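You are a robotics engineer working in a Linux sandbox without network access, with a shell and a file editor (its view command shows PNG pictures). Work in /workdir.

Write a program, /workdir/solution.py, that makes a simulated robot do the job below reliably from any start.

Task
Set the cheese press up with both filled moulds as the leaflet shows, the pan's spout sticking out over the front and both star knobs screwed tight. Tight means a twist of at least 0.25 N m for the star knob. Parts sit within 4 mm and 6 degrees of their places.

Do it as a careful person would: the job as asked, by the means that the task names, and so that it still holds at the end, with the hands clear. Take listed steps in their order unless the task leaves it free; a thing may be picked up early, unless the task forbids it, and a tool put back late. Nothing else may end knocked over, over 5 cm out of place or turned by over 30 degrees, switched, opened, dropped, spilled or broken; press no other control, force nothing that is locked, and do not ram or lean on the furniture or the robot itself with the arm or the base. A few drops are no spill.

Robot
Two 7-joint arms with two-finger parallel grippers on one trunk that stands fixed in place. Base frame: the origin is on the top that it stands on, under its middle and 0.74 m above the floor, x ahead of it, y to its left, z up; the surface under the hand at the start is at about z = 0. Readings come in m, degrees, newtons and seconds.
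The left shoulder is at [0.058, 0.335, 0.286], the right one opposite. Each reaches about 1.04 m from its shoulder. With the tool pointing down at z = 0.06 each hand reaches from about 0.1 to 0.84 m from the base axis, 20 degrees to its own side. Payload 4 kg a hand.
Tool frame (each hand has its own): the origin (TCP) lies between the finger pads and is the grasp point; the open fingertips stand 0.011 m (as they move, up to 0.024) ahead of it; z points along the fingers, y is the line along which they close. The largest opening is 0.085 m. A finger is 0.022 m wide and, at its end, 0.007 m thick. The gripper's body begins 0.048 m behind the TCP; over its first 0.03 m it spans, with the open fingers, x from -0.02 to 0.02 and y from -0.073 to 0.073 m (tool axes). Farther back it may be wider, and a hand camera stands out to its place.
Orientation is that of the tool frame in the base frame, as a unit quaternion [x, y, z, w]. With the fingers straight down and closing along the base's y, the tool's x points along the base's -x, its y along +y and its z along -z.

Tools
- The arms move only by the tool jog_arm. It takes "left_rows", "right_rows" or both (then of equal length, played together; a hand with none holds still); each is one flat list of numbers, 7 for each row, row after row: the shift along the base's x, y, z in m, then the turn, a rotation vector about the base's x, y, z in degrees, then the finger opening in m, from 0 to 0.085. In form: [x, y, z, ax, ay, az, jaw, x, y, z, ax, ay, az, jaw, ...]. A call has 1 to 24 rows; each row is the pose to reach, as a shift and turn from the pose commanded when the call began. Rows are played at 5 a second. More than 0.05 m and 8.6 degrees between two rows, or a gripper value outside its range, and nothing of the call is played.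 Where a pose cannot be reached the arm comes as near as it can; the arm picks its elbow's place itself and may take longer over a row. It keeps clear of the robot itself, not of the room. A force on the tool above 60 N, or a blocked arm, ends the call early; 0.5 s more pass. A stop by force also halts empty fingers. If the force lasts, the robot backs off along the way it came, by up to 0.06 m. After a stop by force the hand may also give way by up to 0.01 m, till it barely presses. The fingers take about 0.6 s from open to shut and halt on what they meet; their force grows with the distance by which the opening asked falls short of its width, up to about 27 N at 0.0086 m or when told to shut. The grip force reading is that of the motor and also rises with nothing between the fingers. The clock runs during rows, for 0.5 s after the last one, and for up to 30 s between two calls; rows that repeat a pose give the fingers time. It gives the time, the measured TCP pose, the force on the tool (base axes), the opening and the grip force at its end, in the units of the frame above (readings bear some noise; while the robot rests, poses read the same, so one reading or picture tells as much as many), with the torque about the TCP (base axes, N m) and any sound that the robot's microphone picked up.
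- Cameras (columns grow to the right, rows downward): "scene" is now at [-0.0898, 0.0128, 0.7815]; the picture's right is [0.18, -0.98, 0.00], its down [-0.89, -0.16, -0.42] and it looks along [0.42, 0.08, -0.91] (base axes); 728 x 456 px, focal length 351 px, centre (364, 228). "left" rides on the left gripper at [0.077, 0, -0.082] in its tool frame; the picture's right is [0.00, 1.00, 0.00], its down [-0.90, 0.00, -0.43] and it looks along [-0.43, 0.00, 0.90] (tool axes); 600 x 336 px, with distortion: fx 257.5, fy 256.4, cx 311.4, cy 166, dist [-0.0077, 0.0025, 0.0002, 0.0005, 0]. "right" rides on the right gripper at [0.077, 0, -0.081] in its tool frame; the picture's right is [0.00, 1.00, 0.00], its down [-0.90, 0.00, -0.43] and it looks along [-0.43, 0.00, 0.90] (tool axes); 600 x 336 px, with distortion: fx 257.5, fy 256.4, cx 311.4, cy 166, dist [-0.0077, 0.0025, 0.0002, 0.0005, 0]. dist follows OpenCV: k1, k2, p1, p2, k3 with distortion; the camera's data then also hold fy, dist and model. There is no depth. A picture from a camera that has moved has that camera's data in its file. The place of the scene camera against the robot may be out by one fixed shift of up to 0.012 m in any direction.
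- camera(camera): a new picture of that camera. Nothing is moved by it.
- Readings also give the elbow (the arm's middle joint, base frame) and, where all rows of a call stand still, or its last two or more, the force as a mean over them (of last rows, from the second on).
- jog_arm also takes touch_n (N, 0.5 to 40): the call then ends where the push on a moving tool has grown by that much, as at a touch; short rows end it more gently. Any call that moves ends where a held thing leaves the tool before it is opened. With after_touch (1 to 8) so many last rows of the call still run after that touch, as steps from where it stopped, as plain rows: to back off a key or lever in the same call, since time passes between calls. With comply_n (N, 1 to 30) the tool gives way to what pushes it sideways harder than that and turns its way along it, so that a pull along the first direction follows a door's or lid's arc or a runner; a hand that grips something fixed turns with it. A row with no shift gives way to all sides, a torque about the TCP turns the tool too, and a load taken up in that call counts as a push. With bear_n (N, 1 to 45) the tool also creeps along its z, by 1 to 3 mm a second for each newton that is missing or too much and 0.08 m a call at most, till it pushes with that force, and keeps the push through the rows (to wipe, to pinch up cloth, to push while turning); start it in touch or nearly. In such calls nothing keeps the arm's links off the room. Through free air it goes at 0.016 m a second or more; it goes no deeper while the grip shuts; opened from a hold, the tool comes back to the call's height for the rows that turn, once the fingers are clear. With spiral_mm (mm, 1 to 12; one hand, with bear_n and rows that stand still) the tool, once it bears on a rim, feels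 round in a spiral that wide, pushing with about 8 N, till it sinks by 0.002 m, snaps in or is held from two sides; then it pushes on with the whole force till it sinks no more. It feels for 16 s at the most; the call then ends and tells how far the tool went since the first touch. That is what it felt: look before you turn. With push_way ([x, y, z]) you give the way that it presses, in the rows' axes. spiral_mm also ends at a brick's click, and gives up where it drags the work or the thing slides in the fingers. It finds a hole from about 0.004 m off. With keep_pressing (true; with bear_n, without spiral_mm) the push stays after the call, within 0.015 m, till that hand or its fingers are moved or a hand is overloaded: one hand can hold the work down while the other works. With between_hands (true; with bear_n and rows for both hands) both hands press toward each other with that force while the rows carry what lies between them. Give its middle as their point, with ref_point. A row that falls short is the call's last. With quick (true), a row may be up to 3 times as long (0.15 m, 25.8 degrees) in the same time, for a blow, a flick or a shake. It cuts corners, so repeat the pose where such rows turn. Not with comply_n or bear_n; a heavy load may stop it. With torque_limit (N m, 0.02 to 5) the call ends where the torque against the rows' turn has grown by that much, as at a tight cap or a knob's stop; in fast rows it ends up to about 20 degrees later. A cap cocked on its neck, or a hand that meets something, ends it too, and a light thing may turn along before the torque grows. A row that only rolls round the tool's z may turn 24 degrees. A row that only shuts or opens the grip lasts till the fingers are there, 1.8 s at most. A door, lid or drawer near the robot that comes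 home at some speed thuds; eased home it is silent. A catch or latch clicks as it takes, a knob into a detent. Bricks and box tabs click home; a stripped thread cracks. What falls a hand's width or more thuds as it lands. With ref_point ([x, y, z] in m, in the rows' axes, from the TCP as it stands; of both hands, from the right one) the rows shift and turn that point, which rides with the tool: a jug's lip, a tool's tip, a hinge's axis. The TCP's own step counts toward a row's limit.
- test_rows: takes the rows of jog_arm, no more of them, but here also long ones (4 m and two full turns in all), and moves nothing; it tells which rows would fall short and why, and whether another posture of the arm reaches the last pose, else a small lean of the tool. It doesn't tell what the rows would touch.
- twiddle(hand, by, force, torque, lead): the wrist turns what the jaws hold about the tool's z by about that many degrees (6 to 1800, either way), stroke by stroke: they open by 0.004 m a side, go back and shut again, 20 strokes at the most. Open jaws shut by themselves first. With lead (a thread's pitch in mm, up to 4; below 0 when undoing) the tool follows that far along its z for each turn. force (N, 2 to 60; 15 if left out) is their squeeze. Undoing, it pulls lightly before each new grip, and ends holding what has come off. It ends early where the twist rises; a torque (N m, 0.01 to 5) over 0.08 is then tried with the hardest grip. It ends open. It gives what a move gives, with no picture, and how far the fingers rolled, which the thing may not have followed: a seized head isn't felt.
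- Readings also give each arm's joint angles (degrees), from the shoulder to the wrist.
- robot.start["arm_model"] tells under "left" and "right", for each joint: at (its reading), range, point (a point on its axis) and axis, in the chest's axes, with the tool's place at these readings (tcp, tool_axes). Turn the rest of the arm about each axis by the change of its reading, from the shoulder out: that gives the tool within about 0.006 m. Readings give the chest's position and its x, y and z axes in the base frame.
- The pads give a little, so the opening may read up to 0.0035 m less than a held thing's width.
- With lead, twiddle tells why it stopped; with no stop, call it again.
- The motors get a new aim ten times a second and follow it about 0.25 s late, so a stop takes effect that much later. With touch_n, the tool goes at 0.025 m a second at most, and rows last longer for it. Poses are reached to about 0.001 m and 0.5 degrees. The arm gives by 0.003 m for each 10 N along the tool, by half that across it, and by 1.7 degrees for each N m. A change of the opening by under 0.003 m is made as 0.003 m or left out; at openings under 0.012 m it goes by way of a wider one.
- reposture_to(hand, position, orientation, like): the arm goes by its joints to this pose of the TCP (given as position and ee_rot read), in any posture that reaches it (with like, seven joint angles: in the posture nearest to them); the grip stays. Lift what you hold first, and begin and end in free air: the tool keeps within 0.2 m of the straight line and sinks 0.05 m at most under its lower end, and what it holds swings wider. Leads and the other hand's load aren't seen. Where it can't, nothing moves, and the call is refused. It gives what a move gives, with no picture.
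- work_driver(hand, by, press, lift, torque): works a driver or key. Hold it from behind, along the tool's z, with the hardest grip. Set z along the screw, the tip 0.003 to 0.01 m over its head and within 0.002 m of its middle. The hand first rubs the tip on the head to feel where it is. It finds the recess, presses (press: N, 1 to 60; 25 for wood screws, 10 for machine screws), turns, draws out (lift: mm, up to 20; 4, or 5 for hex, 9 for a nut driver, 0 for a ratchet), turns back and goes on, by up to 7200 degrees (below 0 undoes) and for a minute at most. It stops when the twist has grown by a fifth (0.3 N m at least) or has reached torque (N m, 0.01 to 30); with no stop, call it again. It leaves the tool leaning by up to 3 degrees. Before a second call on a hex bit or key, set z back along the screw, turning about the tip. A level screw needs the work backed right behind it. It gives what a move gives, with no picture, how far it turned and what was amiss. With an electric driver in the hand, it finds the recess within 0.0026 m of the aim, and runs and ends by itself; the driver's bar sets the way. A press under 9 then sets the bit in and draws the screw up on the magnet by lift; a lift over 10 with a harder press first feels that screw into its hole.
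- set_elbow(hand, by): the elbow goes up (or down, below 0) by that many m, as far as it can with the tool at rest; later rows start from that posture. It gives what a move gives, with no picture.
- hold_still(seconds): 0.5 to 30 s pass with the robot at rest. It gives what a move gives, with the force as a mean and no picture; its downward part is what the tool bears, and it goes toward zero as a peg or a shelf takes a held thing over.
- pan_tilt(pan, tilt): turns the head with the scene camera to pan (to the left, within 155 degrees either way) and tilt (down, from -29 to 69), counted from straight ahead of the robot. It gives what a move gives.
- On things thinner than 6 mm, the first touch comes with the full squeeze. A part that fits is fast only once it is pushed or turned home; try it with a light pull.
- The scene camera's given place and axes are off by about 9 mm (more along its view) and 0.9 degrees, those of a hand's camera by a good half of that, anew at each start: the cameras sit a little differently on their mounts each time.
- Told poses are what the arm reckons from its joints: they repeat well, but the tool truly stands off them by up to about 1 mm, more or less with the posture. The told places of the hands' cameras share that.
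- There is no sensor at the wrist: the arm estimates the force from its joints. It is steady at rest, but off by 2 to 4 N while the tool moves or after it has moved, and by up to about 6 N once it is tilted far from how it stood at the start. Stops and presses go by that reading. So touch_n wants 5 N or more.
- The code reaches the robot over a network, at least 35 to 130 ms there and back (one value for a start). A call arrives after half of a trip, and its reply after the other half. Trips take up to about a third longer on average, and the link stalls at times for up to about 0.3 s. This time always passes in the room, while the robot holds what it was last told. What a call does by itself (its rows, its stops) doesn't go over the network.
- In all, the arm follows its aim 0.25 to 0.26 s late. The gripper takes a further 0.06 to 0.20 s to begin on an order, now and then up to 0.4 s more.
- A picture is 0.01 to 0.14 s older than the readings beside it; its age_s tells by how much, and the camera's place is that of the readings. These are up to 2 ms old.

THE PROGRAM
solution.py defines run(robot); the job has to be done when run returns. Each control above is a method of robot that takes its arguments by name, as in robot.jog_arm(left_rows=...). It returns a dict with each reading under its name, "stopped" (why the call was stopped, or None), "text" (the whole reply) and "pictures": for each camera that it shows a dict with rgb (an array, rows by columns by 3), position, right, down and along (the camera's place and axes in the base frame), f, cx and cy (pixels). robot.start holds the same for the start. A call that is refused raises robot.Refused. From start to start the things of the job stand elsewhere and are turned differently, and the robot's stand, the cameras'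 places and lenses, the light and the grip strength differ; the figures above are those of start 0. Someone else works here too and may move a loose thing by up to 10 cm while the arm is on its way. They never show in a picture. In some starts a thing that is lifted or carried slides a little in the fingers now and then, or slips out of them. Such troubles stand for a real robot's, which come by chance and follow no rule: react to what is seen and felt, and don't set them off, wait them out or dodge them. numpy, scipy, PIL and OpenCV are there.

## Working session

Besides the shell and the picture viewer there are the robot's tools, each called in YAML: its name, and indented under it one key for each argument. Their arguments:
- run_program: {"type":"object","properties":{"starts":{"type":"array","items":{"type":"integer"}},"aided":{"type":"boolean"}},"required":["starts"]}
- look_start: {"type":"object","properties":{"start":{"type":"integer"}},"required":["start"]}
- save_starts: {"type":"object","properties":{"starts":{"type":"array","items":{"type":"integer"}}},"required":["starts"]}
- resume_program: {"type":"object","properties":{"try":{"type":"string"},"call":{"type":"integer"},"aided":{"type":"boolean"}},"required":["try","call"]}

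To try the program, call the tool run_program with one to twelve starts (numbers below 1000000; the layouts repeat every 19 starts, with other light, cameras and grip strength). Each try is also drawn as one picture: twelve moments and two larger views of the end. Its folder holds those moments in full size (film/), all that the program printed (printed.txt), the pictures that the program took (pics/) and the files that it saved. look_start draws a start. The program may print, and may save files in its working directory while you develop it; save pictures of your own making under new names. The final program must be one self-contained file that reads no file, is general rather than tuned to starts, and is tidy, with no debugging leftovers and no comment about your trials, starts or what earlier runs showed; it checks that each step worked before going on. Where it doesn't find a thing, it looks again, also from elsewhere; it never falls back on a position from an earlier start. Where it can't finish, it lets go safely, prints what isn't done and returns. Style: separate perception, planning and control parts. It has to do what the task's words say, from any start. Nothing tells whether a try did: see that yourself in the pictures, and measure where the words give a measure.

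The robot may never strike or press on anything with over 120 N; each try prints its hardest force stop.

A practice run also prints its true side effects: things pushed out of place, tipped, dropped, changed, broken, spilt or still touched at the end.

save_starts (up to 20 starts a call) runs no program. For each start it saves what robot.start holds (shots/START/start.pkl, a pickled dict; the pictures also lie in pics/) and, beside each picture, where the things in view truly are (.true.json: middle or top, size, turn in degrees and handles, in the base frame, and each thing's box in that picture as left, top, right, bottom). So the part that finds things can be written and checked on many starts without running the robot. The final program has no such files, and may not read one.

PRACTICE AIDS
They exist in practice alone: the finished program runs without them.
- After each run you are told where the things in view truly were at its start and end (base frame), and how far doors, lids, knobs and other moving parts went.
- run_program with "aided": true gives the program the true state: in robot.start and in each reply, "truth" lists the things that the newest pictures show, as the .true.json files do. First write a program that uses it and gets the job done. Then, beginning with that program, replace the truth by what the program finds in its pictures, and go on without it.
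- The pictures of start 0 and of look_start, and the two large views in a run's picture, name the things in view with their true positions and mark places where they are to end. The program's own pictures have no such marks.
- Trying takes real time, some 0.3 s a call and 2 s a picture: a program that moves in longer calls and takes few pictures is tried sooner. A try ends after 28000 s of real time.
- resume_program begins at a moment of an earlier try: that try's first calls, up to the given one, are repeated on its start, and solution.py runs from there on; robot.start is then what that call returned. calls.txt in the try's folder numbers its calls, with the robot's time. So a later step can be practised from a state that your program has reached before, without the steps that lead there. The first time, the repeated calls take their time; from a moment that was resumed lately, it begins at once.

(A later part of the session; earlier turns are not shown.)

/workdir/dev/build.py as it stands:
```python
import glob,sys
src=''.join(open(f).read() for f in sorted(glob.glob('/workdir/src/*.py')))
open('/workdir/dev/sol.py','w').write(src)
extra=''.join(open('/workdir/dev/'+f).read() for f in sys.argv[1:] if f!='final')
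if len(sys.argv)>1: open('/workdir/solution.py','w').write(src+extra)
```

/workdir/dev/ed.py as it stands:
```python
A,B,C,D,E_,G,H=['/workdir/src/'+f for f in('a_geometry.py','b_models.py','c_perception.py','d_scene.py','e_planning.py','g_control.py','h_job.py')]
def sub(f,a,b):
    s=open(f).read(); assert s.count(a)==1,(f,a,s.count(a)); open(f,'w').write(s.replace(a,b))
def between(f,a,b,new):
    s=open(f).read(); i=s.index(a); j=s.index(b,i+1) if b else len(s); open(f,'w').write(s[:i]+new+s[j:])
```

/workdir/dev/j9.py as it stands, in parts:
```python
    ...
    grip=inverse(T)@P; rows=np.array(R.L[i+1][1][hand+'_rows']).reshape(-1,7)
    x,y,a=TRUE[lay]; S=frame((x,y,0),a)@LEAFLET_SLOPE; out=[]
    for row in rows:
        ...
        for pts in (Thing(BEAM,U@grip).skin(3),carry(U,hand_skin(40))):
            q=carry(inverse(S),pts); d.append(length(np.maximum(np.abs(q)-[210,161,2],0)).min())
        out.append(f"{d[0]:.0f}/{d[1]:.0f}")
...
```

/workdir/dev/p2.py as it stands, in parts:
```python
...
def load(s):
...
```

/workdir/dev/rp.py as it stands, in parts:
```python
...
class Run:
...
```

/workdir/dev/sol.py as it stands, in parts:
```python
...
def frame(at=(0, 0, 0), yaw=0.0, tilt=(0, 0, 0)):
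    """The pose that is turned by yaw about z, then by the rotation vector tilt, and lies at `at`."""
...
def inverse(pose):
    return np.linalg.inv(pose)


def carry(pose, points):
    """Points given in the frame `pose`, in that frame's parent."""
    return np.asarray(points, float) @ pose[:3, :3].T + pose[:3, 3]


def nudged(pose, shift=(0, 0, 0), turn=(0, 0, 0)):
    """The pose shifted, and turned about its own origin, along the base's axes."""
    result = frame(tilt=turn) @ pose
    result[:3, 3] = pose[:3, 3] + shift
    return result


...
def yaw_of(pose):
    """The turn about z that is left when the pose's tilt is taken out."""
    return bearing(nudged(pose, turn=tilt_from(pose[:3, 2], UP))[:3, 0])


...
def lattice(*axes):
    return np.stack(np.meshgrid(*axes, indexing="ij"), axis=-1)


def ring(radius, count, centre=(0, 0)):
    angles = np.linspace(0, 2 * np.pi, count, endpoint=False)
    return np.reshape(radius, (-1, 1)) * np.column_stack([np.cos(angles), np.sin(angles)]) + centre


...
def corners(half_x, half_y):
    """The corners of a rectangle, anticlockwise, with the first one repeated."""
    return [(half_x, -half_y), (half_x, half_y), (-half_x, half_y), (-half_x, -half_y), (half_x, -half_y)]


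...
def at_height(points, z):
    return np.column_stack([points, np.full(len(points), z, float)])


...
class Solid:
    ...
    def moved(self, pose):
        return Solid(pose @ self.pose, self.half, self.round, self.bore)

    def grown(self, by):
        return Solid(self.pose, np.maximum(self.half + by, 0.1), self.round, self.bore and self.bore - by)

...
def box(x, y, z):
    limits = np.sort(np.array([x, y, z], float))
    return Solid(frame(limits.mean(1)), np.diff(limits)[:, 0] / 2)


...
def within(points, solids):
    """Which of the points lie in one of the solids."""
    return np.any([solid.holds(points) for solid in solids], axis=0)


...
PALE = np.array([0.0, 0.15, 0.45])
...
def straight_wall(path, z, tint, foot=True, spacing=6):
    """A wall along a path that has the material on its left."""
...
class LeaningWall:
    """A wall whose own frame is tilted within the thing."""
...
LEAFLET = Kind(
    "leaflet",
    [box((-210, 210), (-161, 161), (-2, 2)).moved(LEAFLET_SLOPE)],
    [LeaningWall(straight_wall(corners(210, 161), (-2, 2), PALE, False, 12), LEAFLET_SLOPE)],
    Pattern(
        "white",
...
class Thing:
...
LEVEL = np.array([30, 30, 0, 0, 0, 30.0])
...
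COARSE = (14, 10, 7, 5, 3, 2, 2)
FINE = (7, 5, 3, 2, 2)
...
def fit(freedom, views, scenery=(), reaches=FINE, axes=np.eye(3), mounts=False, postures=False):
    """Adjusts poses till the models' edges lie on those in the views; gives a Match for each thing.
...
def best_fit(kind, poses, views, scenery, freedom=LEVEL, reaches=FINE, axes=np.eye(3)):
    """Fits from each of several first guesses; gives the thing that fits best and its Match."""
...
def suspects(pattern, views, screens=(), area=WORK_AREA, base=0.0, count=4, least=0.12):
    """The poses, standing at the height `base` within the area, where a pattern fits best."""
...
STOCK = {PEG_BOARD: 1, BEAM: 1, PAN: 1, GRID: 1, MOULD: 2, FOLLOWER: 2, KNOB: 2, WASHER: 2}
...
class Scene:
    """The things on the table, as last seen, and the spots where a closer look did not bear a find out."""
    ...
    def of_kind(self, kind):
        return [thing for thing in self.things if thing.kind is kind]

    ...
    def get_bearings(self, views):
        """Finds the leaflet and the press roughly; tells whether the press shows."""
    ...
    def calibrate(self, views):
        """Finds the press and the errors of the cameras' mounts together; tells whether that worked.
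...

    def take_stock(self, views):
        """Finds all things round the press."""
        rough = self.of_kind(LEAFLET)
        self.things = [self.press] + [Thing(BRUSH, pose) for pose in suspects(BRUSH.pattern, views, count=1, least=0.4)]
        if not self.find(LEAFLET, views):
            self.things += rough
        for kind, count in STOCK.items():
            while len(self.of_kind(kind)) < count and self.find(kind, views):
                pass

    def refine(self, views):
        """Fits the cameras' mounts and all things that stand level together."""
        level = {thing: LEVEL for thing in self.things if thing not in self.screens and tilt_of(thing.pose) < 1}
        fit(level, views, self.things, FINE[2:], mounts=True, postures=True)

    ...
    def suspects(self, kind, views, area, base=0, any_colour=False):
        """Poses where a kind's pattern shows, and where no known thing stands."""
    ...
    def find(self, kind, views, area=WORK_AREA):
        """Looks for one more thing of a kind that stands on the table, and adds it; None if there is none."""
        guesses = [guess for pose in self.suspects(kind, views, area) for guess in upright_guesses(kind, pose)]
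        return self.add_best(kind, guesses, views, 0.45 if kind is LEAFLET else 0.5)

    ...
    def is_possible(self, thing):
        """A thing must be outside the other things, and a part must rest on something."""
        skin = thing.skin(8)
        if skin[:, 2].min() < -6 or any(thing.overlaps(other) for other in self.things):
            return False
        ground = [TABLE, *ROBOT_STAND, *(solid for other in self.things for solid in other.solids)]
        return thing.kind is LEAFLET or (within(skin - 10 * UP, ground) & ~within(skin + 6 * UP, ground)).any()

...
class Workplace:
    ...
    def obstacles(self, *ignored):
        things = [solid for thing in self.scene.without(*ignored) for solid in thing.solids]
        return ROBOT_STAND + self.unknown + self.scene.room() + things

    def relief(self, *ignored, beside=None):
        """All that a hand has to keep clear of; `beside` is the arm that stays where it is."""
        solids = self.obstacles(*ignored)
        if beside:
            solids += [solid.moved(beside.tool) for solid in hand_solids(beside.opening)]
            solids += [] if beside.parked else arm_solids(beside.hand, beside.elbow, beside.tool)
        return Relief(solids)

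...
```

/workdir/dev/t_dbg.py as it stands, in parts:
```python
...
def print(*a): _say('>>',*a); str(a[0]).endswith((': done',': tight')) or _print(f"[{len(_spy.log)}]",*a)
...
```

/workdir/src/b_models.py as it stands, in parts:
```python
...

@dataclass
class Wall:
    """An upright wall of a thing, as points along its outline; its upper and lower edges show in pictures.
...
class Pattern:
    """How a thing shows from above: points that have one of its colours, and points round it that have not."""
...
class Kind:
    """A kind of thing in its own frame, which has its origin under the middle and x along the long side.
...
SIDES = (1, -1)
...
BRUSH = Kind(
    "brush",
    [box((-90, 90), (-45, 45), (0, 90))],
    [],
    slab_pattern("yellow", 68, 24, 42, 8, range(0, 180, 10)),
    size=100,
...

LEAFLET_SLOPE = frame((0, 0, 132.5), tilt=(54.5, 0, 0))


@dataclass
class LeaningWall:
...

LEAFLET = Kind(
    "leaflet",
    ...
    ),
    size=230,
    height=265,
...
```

View /workdir/v/a.png

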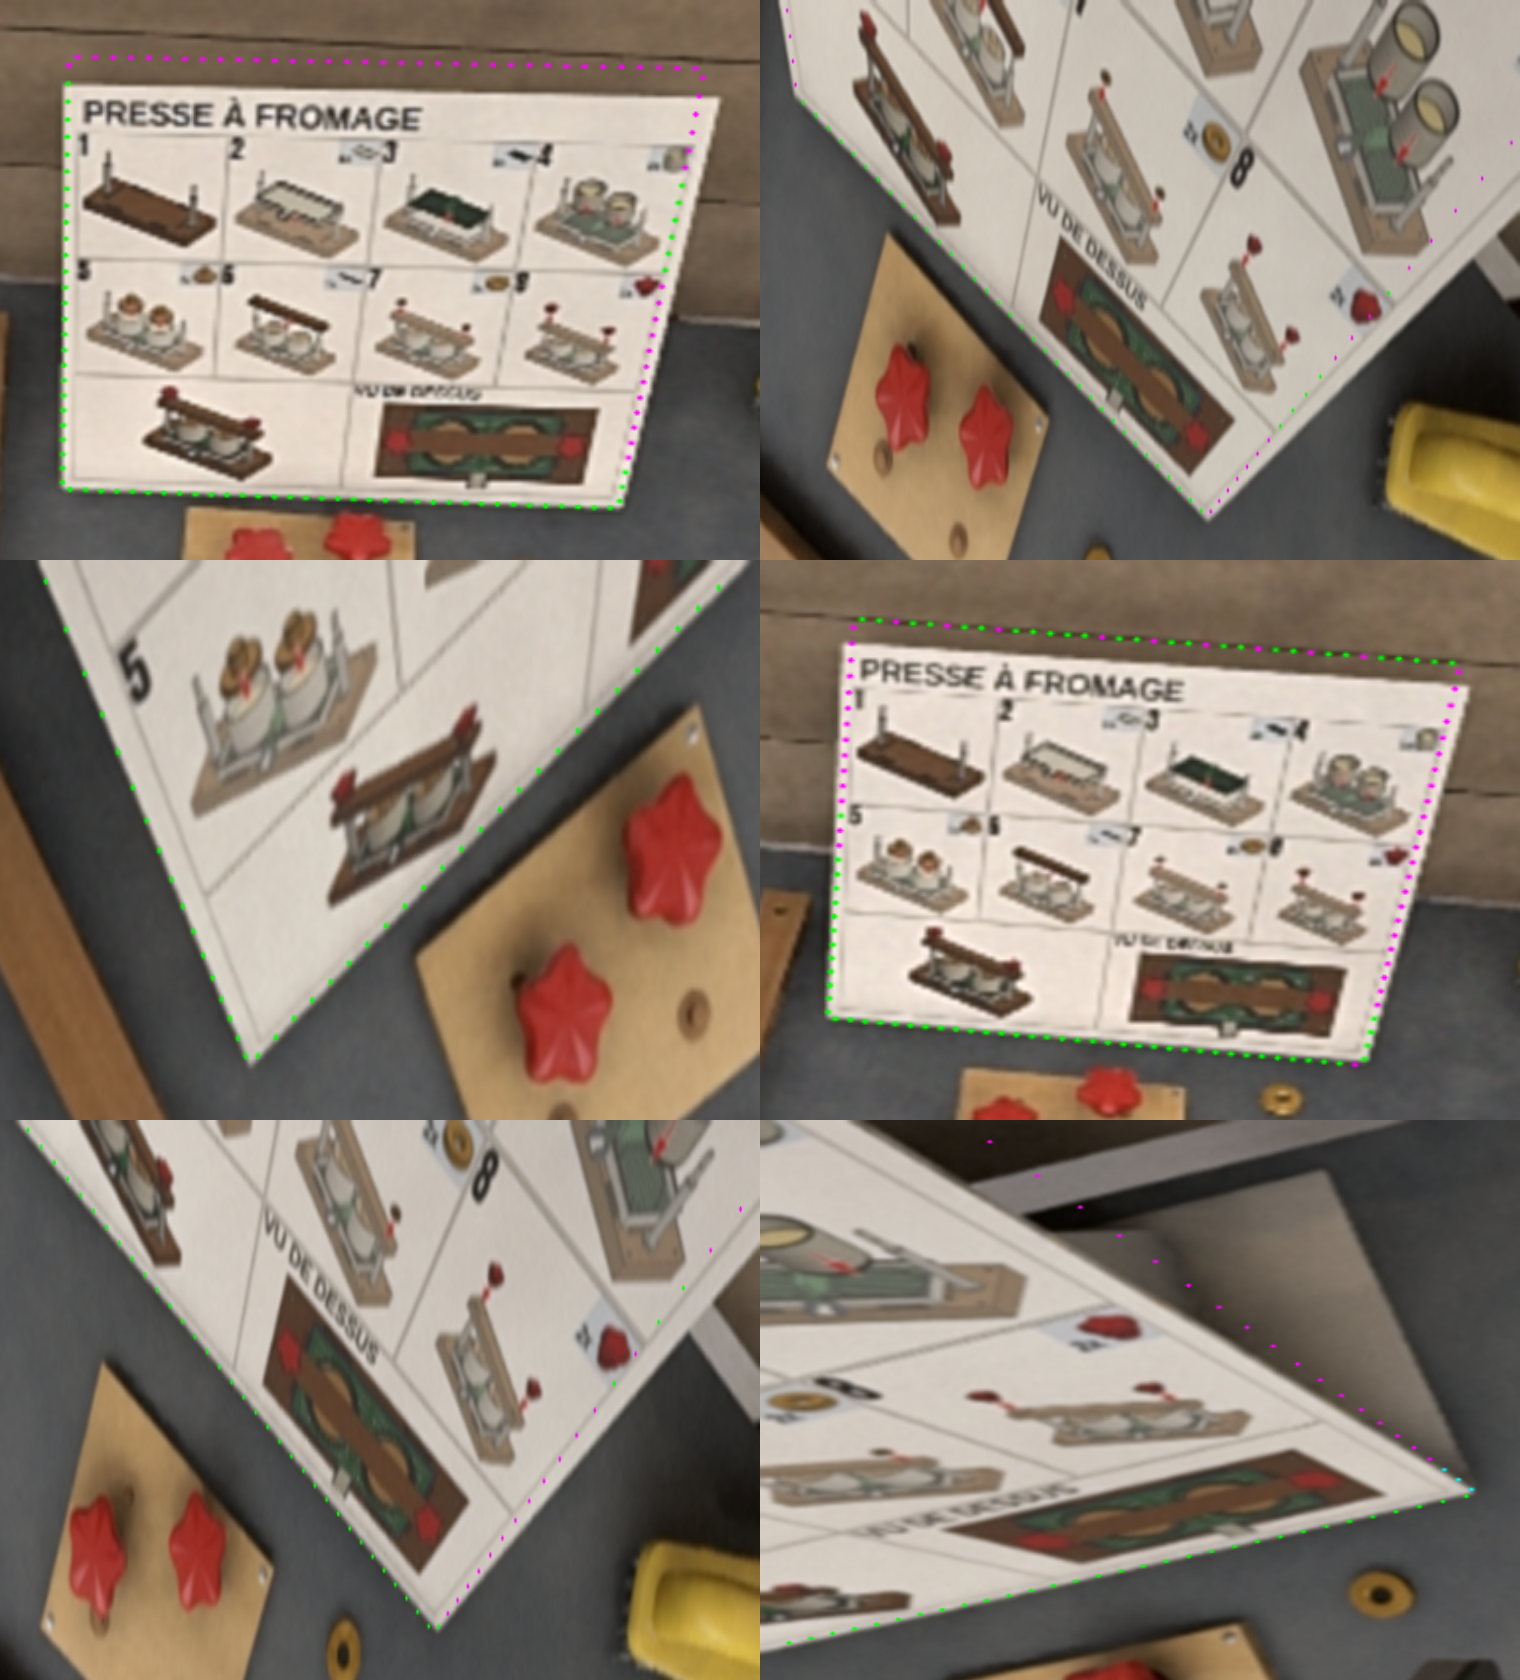

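```bash
cd /workdir/dev; cat > k4.py <<'E'
from rp import *
D=[]
for name,T in (('032_start140',(671,-84,-87)),('032_start131',(696,-74,-90)),('032_start128',(671,114,-93)),('032_start137',(692,-220,-90))):
    R=Run(name,False); S=Scene(); V=R.survey
    S.get_bearings(V[:1]); S.calibrate(V); D.append((V,frame((T[0],T[1],0),T[2])))
for slope,half,wide in itertools.product((60,61,62,63,64,65),(144,146,148.5,151),(210,)):
    SL=frame((0,-94,1.5),tilt=(slope,0,0))@frame((0,half,0))
    K=replace(LEAFLET,solids=[box((-wide,wide),(-half,half),(-2,2)).moved(SL)],walls=[LeaningWall(straight_wall(corners(wide,half),(-2,2),PALE,False,12),SL)])
    out=[]
    for V,P in D:
        t=Thing(K,P); m=fit({t:LEVEL},V,(),FINE)[t]; e=inverse(P)@t.pose; out.append(f'{m.share:.2f} {e[:2,3].round(1)}')
    print(slope,half,wide,*out,flush=True)
E
python k4.py
```

```text
60 144 210 0.85 [ 0.1 -0.1] 0.89 [-0.7  0.9] 0.85 [0.1 0.1] 0.87 [-0.2  1.4]
60 146 210 0.85 [ 0.1 -0.1] 0.88 [-0.7  0.8] 0.86 [0.  0.1] 0.87 [-0.3  1.4]
60 148.5 210 0.84 [ 0.1 -0.1] 0.88 [-0.7  0.8] 0.84 [0.1 0.1] 0.86 [-0.2  1.4]
60 151 210 0.87 [ 0. -0.] 0.88 [-0.7  0.9] 0.87 [0.1 0.1] 0.90 [-0.2  1.5]
61 144 210 0.89 [0.3 0. ] 0.94 [-0.5  0.9] 0.89 [0.4 0.2] 0.92 [-0.2  1.5]
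61 146 210 0.89 [0.3 0. ] 0.94 [-0.5  0.9] 0.88 [0.4 0.2] 0.92 [-0.2  1.5]
61 148.5 210 0.88 [0.3 0. ] 0.94 [-0.5  0.9] 0.88 [0.4 0.2] 0.91 [-0.1  1.5]
61 151 210 0.91 [0.3 0. ] 0.94 [-0.5  1. ] 0.91 [0.4 0.2] 0.94 [-0.1  1.5]
62 144 210 0.90 [0.1 0.2] 0.91 [-0.6  1.1] 0.87 [0.8 0.3] 0.93 [-0.8  1.6]
62 146 210 0.90 [0.1 0.2] 0.92 [-0.6  1.1] 0.87 [0.8 0.2] 0.93 [-0.8  1.6]
62 148.5 210 0.89 [0.1 0.2] 0.91 [-0.6  1.1] 0.86 [0.8 0.2] 0.92 [-0.8  1.6]
62 151 210 0.91 [0.1 0.2] 0.91 [-0.6  1.1] 0.89 [0.8 0.3] 0.94 [-0.8  1.7]
63 144 210 0.89 [0.1 0.3] 0.89 [-0.5  1.2] 0.86 [0.8 0.3] 0.92 [-1.   1.8]
63 146 210 0.89 [0.1 0.3] 0.90 [-0.5  1.2] 0.86 [0.8 0.3] 0.92 [-1.   1.7]
63 148.5 210 0.89 [0.1 0.3] 0.89 [-0.6  1.2] 0.85 [0.8 0.3] 0.91 [-0.9  1.8]
63 151 210 0.89 [0.1 0.3] 0.89 [-0.5  1.2] 0.86 [0.8 0.3] 0.93 [-1.   1.8]
64 144 210 0.87 [0.1 0.3] 0.89 [-0.5  1.2] 0.84 [0.6 0.4] 0.88 [-1.   1.8]
64 146 210 0.87 [0.1 0.3] 0.89 [-0.5  1.2] 0.84 [0.5 0.3] 0.89 [-1.   1.8]
64 148.5 210 0.86 [0.2 0.3] 0.88 [-0.5  1.2] 0.83 [0.7 0.4] 0.87 [-1.   1.8]
64 151 210 0.86 [0.2 0.3] 0.88 [-0.5  1.3] 0.84 [0.6 0.4] 0.89 [-1.   1.8]
65 144 210 0.85 [0.2 0.4] 0.87 [-0.4  1.3] 0.82 [0.3 0.4] 0.86 [-0.9  1.9]
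65 146 210 0.86 [0.2 0.4] 0.87 [-0.4  1.3] 0.82 [0.4 0.4] 0.85 [-0.9  1.9]
65 148.5 210 0.85 [0.2 0.4] 0.86 [-0.4  1.3] 0.81 [0.3 0.4] 0.85 [-0.9  1.9]
65 151 210 0.85 [0.2 0.4] 0.86 [-0.4  1.3] 0.82 [0.3 0.4] 0.85 [-0.9  1.9]
```

```bash
cd /workdir/dev; grep -n "LEAFLET" ../src/*.py | grep -v b_models; grep -n "^COARSE\|^FINE\|^LEVEL\b\|^FREE\|^WORK_AREA" ../src/*.py; python - <<'E'
from ed import *
sub(B,"LEAFLET_SLOPE = frame((0, 0, 132.5), tilt=(54.5, 0, 0))\n\n\n@dataclass","\n@dataclass")
between(B,"LEAFLET = Kind(","    size=230,",'''# The leaflet is a sheet that leans back on a stand.
SHEET = frame((0, -22.4, 133.3), tilt=(61.5, 0, 0))
LEAFLET = Kind(
    "leaflet",
    [box((-210, 210), (-150, 150), (-2, 2)).moved(SHEET), box((-210, 210), (45, 97), (0, 90))],
    [LeaningWall(straight_wall(corners(210, 150), (-2, 2), PALE, False, 12), SHEET)],
    Pattern(
        "white",
        carry(SHEET, at_height(lattice(np.linspace(-195, 195, 7), [-135, -45, 45]).reshape(-1, 2), 0)),
        carry(SHEET, at_height([(x, -174) for x in range(-200, 201, 50)]
                               + [(s * 232, y) for s in SIDES for y in (-135, -45, 45)], 0)),
        8,
        tuple(range(-130, -49, 4)),
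    ),
''')
between(D,"    def take_stock(self, views):","        for kind, count in STOCK.items():",'''    def take_stock(self, views):
        """Finds all things round the press."""
        brushes = [Thing(BRUSH, pose) for pose in suspects(BRUSH.pattern, views, count=1, least=0.4)]
        self.things = [self.press, *brushes, *self.find_leaflet(views)]
''')
sub(D,'''    def refine(self, views):''','''    def find_leaflet(self, views):
        """The leaflet in a list: placed by its edges if these show, else by its colour, else as first seen."""
        for pose in suspects(LEAFLET.pattern, views, count=1):
            guesses = [nudged(pose, (*shift, 0)) for shift in [(0, 0), *ring(20, 4)]]
            leaflet, match = best_fit(LEAFLET, guesses, views, [self.press], reaches=COARSE)
            return [leaflet if match.good else Thing(LEAFLET, pose)]
        return self.of_kind(LEAFLET)

    def refine(self, views):''')
sub(D,"0.45 if kind is LEAFLET else 0.5","0.5")
sub(D,"return thing.kind is LEAFLET or (within(","return (within(")
E
sed -i 's/LEAFLET_SLOPE/SHEET/' j8.py j9.py; sed -i 's/\[210,161,2\]/[210,150,2]/' j9.py; python build.py; sed -n 244,250p ../src/b_models.py; cat > k5.py <<'E'
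from rp import *
TL={}
for f in glob.glob('../shots/*/pics/*.true.json'):
    t=json.load(open(f)); t=t['things'] if isinstance(t,dict) else t
    for x in t:
        if x['name']=='leaflet': TL[int(f.split('/')[2])%19]=frame((*np.array(x['centre'][:2])*1000,0),x['yaw'])
def e(P,T): d=inverse(T)@P; return f'({d[0,3]:.0f},{d[1,3]:.0f},{yaw_of(d):.0f})'
for d in sorted(sum([glob.glob(f'../runs/{p}*/log.pkl') for p in sys.argv[1:]],[])):
    name=d.split('/')[2]; T=TL[int(name.split('start')[1])%19]
    R=Run(name,False); S=Scene(); V=R.survey
    S.get_bearings(V[:1]); rough=[e(t.pose,T) for t in S.of_kind(LEAFLET)]; ok=S.calibrate(V)
    c=[e(p,T) for p in suspects(LEAFLET.pattern,V,count=1)]; t0=time.time(); l=S.find_leaflet(V)[0]
    print(name,ok,rough,c,e(l.pose,T),f'{S.match(l,V,[S.press]).share:.2f} {time.time()-t0:.1f}s',flush=True)
E
(python k5.py 026 028 > /tmp/a.txt &  python k5.py 027 032 > /tmp/b.txt; wait); cat /tmp/a.txt /tmp/b.txt
```

```text
../src/d_scene.py:84:        return self.of_kind(LEAFLET) + self.of_kind(BRUSH)
../src/d_scene.py:94:        depths = [leaflet.at[0] + 105 for leaflet in self.of_kind(LEAFLET)]
../src/d_scene.py:96:        return [box((max(depths), 1000), (-1000, 1000), (0, 1500))] if self.of_kind(LEAFLET) else []
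../src/d_scene.py:100:        leaflets = [Thing(LEAFLET, pose) for pose in suspects(LEAFLET.pattern, views, count=1)]
../src/d_scene.py:101:        self.things, self.press = leaflets or self.of_kind(LEAFLET), None
../src/d_scene.py:143:        rough = self.of_kind(LEAFLET)
../src/d_scene.py:145:        if not self.find(LEAFLET, views):
../src/d_scene.py:171:        return self.add_best(kind, guesses, views, 0.45 if kind is LEAFLET else 0.5)
../src/d_scene.py:232:        return thing.kind is LEAFLET or (within(skin - 10 * UP, ground) & ~within(skin + 6 * UP, ground)).any()
../src/c_perception.py:5:WORK_AREA = ((20.0, 800.0), (-720.0, 780.0))
../src/c_perception.py:9:LEVEL = np.array([30, 30, 0, 0, 0, 30.0])
../src/c_perception.py:10:FREE = np.array([30, 30, 15, 25, 25, 30.0])
../src/c_perception.py:17:COARSE = (14, 10, 7, 5, 3, 2, 2)
../src/c_perception.py:18:FINE = (7, 5, 3, 2, 2)
    height=90,
)


@dataclass
class LeaningWall:
    """A wall whose own frame is tilted within the thing."""
026_start100 True ['(-6,13,3)'] ['(18,-3,-1)'] (0,-0,-0) 0.90 2.4s
026_start101 True ['(-5,-34,1)'] ['(-3,-2,1)'] (2,-0,-0) 0.90 2.3s
026_start102 True ['(-13,-26,1)'] ['(4,-3,1)'] (-0,0,-0) 0.90 2.4s
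026_start103 True ['(-8,-23,-0)'] ['(-6,-7,-0)'] (-1,1,-0) 0.86 2.2s
026_start104 True ['(-15,-16,2)'] ['(-0,-6,2)'] (1,-0,0) 0.85 2.4s
026_start105 True ['(9,17,1)'] ['(1,-7,1)'] (1,1,-0) 0.86 2.2s
026_start106 True ['(-14,-14,2)'] ['(2,-6,-2)'] (-0,-1,-0) 0.92 2.3s
026_start107 True ['(-2,-33,0)'] ['(-2,-9,0)'] (1,-0,-0) 0.93 2.5s
026_start108 True ['(-4,-23,1)'] ['(11,-6,1)'] (-1,-1,0) 0.94 2.3s
026_start109 True ['(3,-19,3)'] ['(2,-3,-1)'] (2,0,-0) 0.89 2.6s
028_start122 True ['(-14,-6,-0)'] ['(2,-7,-0)'] (-0,0,-0) 0.92 2.2s
028_start123 True ['(-16,-8,2)'] ['(-0,-6,2)'] (2,-0,0) 0.87 2.4s
028_start124 True ['(-23,-7,1)'] ['(-7,-7,1)'] (0,0,-0) 0.94 2.3s
028_start125 True ['(-5,-30,-2)'] ['(2,-6,-2)'] (-1,-1,-0) 0.94 2.4s
028_start126 True ['(-18,15,0)'] ['(-10,-1,0)'] (-0,1,-0) 0.89 2.5s
028_start127 True ['(-14,-0,1)'] ['(11,-6,1)'] (-0,1,0) 0.88 2.2s
028_start128 True ['(26,6,-1)'] ['(2,-3,-1)'] (1,0,0) 0.87 2.3s
028_start129 True ['(-7,6,-1)'] ['(17,-2,-1)'] (-0,1,0) 0.85 2.3s
028_start130 True ['(17,-12,0)'] ['(17,-4,0)'] (1,1,-0) 0.89 2.3s
028_start131 True ['(-34,-44,0)'] ['(14,-4,0)'] (-1,1,1) 0.92 2.2s
028_start132 True ['(-14,-15,2)'] ['(3,-7,2)'] (-0,-0,0) 0.92 2.3s
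028_start133 True ['(15,-25,1)'] ['(-8,-8,1)'] (1,-0,-0) 0.78 2.2s
027_start110 True ['(-15,-10,-1)'] ['(17,-2,-1)'] (-0,1,0) 0.83 2.4s
027_start111 True ['(9,-4,0)'] ['(17,-4,0)'] (1,0,-0) 0.93 2.4s
027_start112 True ['(-10,-12,0)'] ['(14,-4,0)'] (0,0,0) 0.90 2.3s
027_start113 True ['(-5,1,2)'] ['(3,-7,2)'] (-2,-1,1) 0.87 2.3s
027_start114 True ['(1,16,1)'] ['(8,-8,1)'] (-1,-1,-0) 0.86 2.3s
027_start115 True ['(-6,-33,-2)'] ['(9,-9,2)'] (1,0,0) 0.90 2.2s
027_start116 True ['(1,-2,-1)'] ['(9,-2,-1)'] (-1,1,0) 0.87 2.3s
027_start117 True ['(-3,-9,-2)'] ['(13,-1,-2)'] (2,1,-1) 0.88 2.4s
027_start118 True ['(4,24,0)'] ['(-4,-8,0)'] (0,1,0) 0.93 2.2s
027_start119 True ['(10,-27,-1)'] ['(18,-3,-1)'] (-0,1,-0) 0.87 2.3s
027_start120 True ['(3,-34,1)'] ['(5,-2,1)'] (2,1,-0) 0.87 2.5s
027_start121 True ['(-12,6,1)'] ['(12,-4,1)'] (0,-0,-0) 0.83 2.4s
032_start105 True ['(9,17,1)'] ['(17,-7,1)'] (1,2,-0) 0.87 2.3s
032_start126 True ['(-18,15,0)'] ['(-10,-9,0)'] (-1,2,-0) 0.87 2.6s
032_start128 True ['(26,6,-1)'] ['(2,-3,-1)'] (1,0,0) 0.87 2.4s
032_start130 True ['(17,-12,0)'] ['(17,-4,0)'] (1,0,-0) 0.91 2.4s
032_start131 True ['(-34,-44,0)'] ['(14,-4,0)'] (-1,1,1) 0.92 2.2s
032_start134 True ['(0,15,2)'] ['(9,-9,2)'] (-1,1,0) 0.89 2.2s
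032_start135 True ['(1,6,-1)'] ['(9,-2,-1)'] (-0,1,0) 0.83 2.2s
032_start136 True ['(-10,-33,-2)'] ['(13,-1,-2)'] (0,0,-1) 0.93 2.3s
032_start137 True ['(-4,-24,0)'] ['(4,-8,0)'] (-1,2,0) 0.92 2.2s
032_start138 True ['(-15,-35,-1)'] ['(18,-3,-1)'] (-0,-0,-0) 0.88 2.1s
032_start139 True ['(30,20,1)'] ['(-3,-2,1)'] (-0,0,0) 0.95 2.3s
032_start140 True ['(20,-4,1)'] ['(4,-3,1)'] (0,0,-0) 0.90 2.2s
```

```bash
cd /workdir/dev; python j9.py 026_start102 026_start108 026_start109 027_start116 027_start121 028_start127 032_start140 032_start128 032_start135 027_start112 032_start137 027_start118 027_start113 028_start132| grep -v held; sed -n 100,207p ../src/a_geometry.py
```

```text
026_start102 7 49/17 50/25 50/25 52/43 49/48 42/56 42/56 39/64 37/72 34/81 31/91 28/100 26/110 26/110 0/120 0/128 13/137 33/150 54/165 77/175 101/185 126/197 152/210 179/223
026_start108 13 113/76 114/80 114/80 92/65 70/55 48/49 26/31 26/31 28/36 29/44 31/54 32/64 34/74 35/85 35/85 16/95 3/109 14/121 28/132 44/145 61/160 80/176 100/193 122/210
026_start109 14 113/86 113/94 113/103 113/112 113/121 113/127 113/127 76/108 36/99 0/102 0/104 14/112 30/125 47/139 65/153 85/163 106/171 106/171 116/180 116/180 149/201 183/222 218/243 254/265
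027_start116 2 63/23 65/30 67/39 68/49 70/60 72/71 73/80 73/80 57/74 36/77 10/88 0/103 10/114 30/129 52/148 75/167 99/187 125/205 152/218 179/232 208/247 237/263 267/279 297/295
027_start121 7 49/7 50/17 50/17 51/32 47/39 39/39 39/39 36/47 32/56 29/66 26/76 23/87 23/87 0/99 3/107 19/118 39/133 60/151 83/169 107/184 131/194 157/206 183/219 210/233
028_start127 13 113/75 114/79 114/79 92/63 70/53 48/48 26/30 26/30 28/35 29/43 31/52 33/62 34/73 36/84 36/84 16/93 1/107 13/119 26/130 42/144 60/159 79/174 99/191 120/208
032_start140 7 49/7 50/16 50/16 51/32 47/39 39/39 39/39 35/46 32/55 29/65 26/76 22/87 22/87 0/98 4/107 20/117 40/133 61/150 84/169 107/184 132/194 157/206 184/219 210/233
032_start128 14 113/86 113/95 113/104 113/114 113/122 113/128 113/128 76/109 36/100 0/103 2/105 17/114 33/127 50/141 69/155 89/166 110/173 110/173 117/180 117/180 150/201 185/222 220/243 255/265
032_start135 2 63/23 64/29 64/29 68/45 67/61 62/62 53/67 53/67 50/75 47/84 44/93 42/103 42/114 42/114 21/124 30/134 42/144 63/158 85/176 108/195 133/213 159/224 185/236 212/250
027_start112 17 38/33 37/35 37/35 38/48 38/65 38/65 38/76 37/86 36/97 36/109 37/120 37/120 27/130 37/141 47/149 63/161 81/176 100/191 120/208 141/224 164/233 187/244 211/255 236/266
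032_start137 4 82/44 82/52 83/60 84/70 85/80 85/90 86/94 86/94 66/89 41/92 14/102 11/116 23/126 43/140 65/158 89/177 113/198 139/213 166/224 193/238 222/253 251/268 280/284 310/301
027_start118 4 81/43 82/51 83/60 83/69 84/79 85/89 85/94 85/94 66/88 40/91 14/102 11/115 22/126 42/140 64/158 88/177 112/198 138/212 165/224 192/238 221/253 249/268 279/284 309/301
027_start113 18 101/149 97/149 94/150 94/150 75/134 57/119 39/106 28/97 31/92 40/92 50/97 60/92 71/85 83/84 95/89 107/98 120/111 134/124 148/138 162/153 178/169 178/169 189/180 200/192
028_start132 18 101/151 97/151 94/151 94/151 75/135 56/120 39/107 28/97 31/92 40/92 50/97 60/92 71/85 82/84 94/88 107/98 120/111 133/124 147/138 162/153 177/169 177/169 188/180 200/191
    return np.stack(np.meshgrid(*axes, indexing="ij"), axis=-1)


def ring(radius, count, centre=(0, 0)):
    angles = np.linspace(0, 2 * np.pi, count, endpoint=False)
    return np.reshape(radius, (-1, 1)) * np.column_stack([np.cos(angles), np.sin(angles)]) + centre


def stroke(start, end, spacing):
    """Points along a straight line, without its ends."""
    count = max(1, round(length(np.subtract(end, start)) / spacing))
    return np.linspace(start, end, 2 * count + 1)[1::2]


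def corners(half_x, half_y):
    """The corners of a rectangle, anticlockwise, with the first one repeated."""
    return [(half_x, -half_y), (half_x, half_y), (-half_x, half_y), (-half_x, -half_y), (half_x, -half_y)]


def border(half_x, half_y, spacing):
    return np.vstack([stroke(a, b, spacing) for a, b in itertools.pairwise(corners(half_x, half_y))])


def at_height(points, z):
    return np.column_stack([points, np.full(len(points), z, float)])


@dataclass
class Solid:
    """A box, or a cylinder or tube along the z axis of its pose."""

    pose: np.ndarray
    half: np.ndarray
    round: bool = False
    bore: float = 0.0

    def moved(self, pose):
        return Solid(pose @ self.pose, self.half, self.round, self.bore)

    def grown(self, by):
        return Solid(self.pose, np.maximum(self.half + by, 0.1), self.round, self.bore and self.bore - by)

    def holds(self, points):
        points = carry(inverse(self.pose), points)
        radius = length(points[..., :2])
        in_ring = (radius < self.half[0]) & (radius >= self.bore)
        return (np.abs(points) < self.half).all(-1) & (in_ring | (not self.round))

    def span(self, start, way):
        """For the rays start + t * way: t where they first enter and where they leave (less, if they miss)."""
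        start = (start - self.pose[:3, 3]) @ self.pose[:3, :3]
        way = way @ self.pose[:3, :3]
        way = np.where(np.abs(way) < 1e-7, 1e-7, way)
        one, other = (-self.half - start) / way, (self.half - start) / way
        enter, leave = np.minimum(one, other).max(-1), np.maximum(one, other).min(-1)
        if self.round:
            inside, outside = _within_radius(start[..., :2], way[..., :2], self.half[0])
            enter, leave = np.maximum(enter, inside), np.minimum(leave, outside)
        if self.bore:
            inside, outside = _within_radius(start[..., :2], way[..., :2], self.bore)
            enter = np.where((inside <= enter) & (enter < outside), outside, enter)
        return enter, leave

    def skin(self, spacing):
        """Points all over the surface."""
        steps = [np.linspace(-1, 1, int(np.ceil(2 * half / spacing)) + 1) for half in self.half]
        points = lattice(*steps).reshape(-1, 3)
        points = points[np.abs(points).max(1) > 0.999]
        if self.round:
            points[:, :2] = unit(points[:, :2]) * np.abs(points[:, :2]).max(1, keepdims=True)
        return carry(self.pose, points * self.half)


def _within_radius(start, way, radius):
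    a, b = (way**2).sum(-1), (way * start).sum(-1)
    root = np.sqrt(np.maximum(b * b - a * ((start**2).sum(-1) - radius**2), 0))
    return (-b - root) / a, (root - b) / a


def box(x, y, z):
    limits = np.sort(np.array([x, y, z], float))
    return Solid(frame(limits.mean(1)), np.diff(limits)[:, 0] / 2)


def cylinder(radius, z, centre=(0, 0), bore=0.0):
    return Solid(frame((*centre, np.mean(z))), np.array([radius, radius, abs(z[1] - z[0]) / 2]), True, bore)


def rod(radius, start, end):
    way = np.subtract(end, start)
    pose = frame(np.add(start, end) / 2, tilt=tilt_from(UP, way))
    return Solid(pose, np.array([radius, radius, length(way) / 2 + radius / 2]), True)


def within(points, solids):
    """Which of the points lie in one of the solids."""
    return np.any([solid.holds(points) for solid in solids], axis=0)


def hidden(points, eye, solids):
    """Which of the points lie behind one of the solids, seen from the eye."""
    ways = points - eye
    result = np.zeros(points.shape[:-1], bool)
    for solid in solids:
        enter, leave = solid.span(eye, ways)
        result |= (enter < leave) & (enter < 1) & (leave > 0)
    return result
```

```bash
cd /workdir/dev; python - <<'E'
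from ed import *
sub(H,'''        """All that a hand has to keep clear of; `beside` is the arm that stays where it is."""
        solids = self.obstacles(*ignored)
        if beside:
''','''        """All that a hand has to keep clear of.

        For travel, `beside` is the arm that stays where it is, and the light leaflet gets a wider berth.
        """
        solids = self.obstacles(*ignored)
        if beside:
            solids += [solid.grown(12) for leaflet in self.scene.of_kind(LEAFLET) for solid in leaflet.solids]
''')
E
python build.py t_dbg.py; awk 'length>120' ../src/*.py; python -c "print([(n,n%19) for n in range(141,175)])"
```

```text
[(141, 8), (142, 9), (143, 10), (144, 11), (145, 12), (146, 13), (147, 14), (148, 15), (149, 16), (150, 17), (151, 18), (152, 0), (153, 1), (154, 2), (155, 3), (156, 4), (157, 5), (158, 6), (159, 7), (160, 8), (161, 9), (162, 10), (163, 11), (164, 12), (165, 13), (166, 14), (167, 15), (168, 16), (169, 17), (170, 18), (171, 0), (172, 1), (173, 2), (174, 3)]
```

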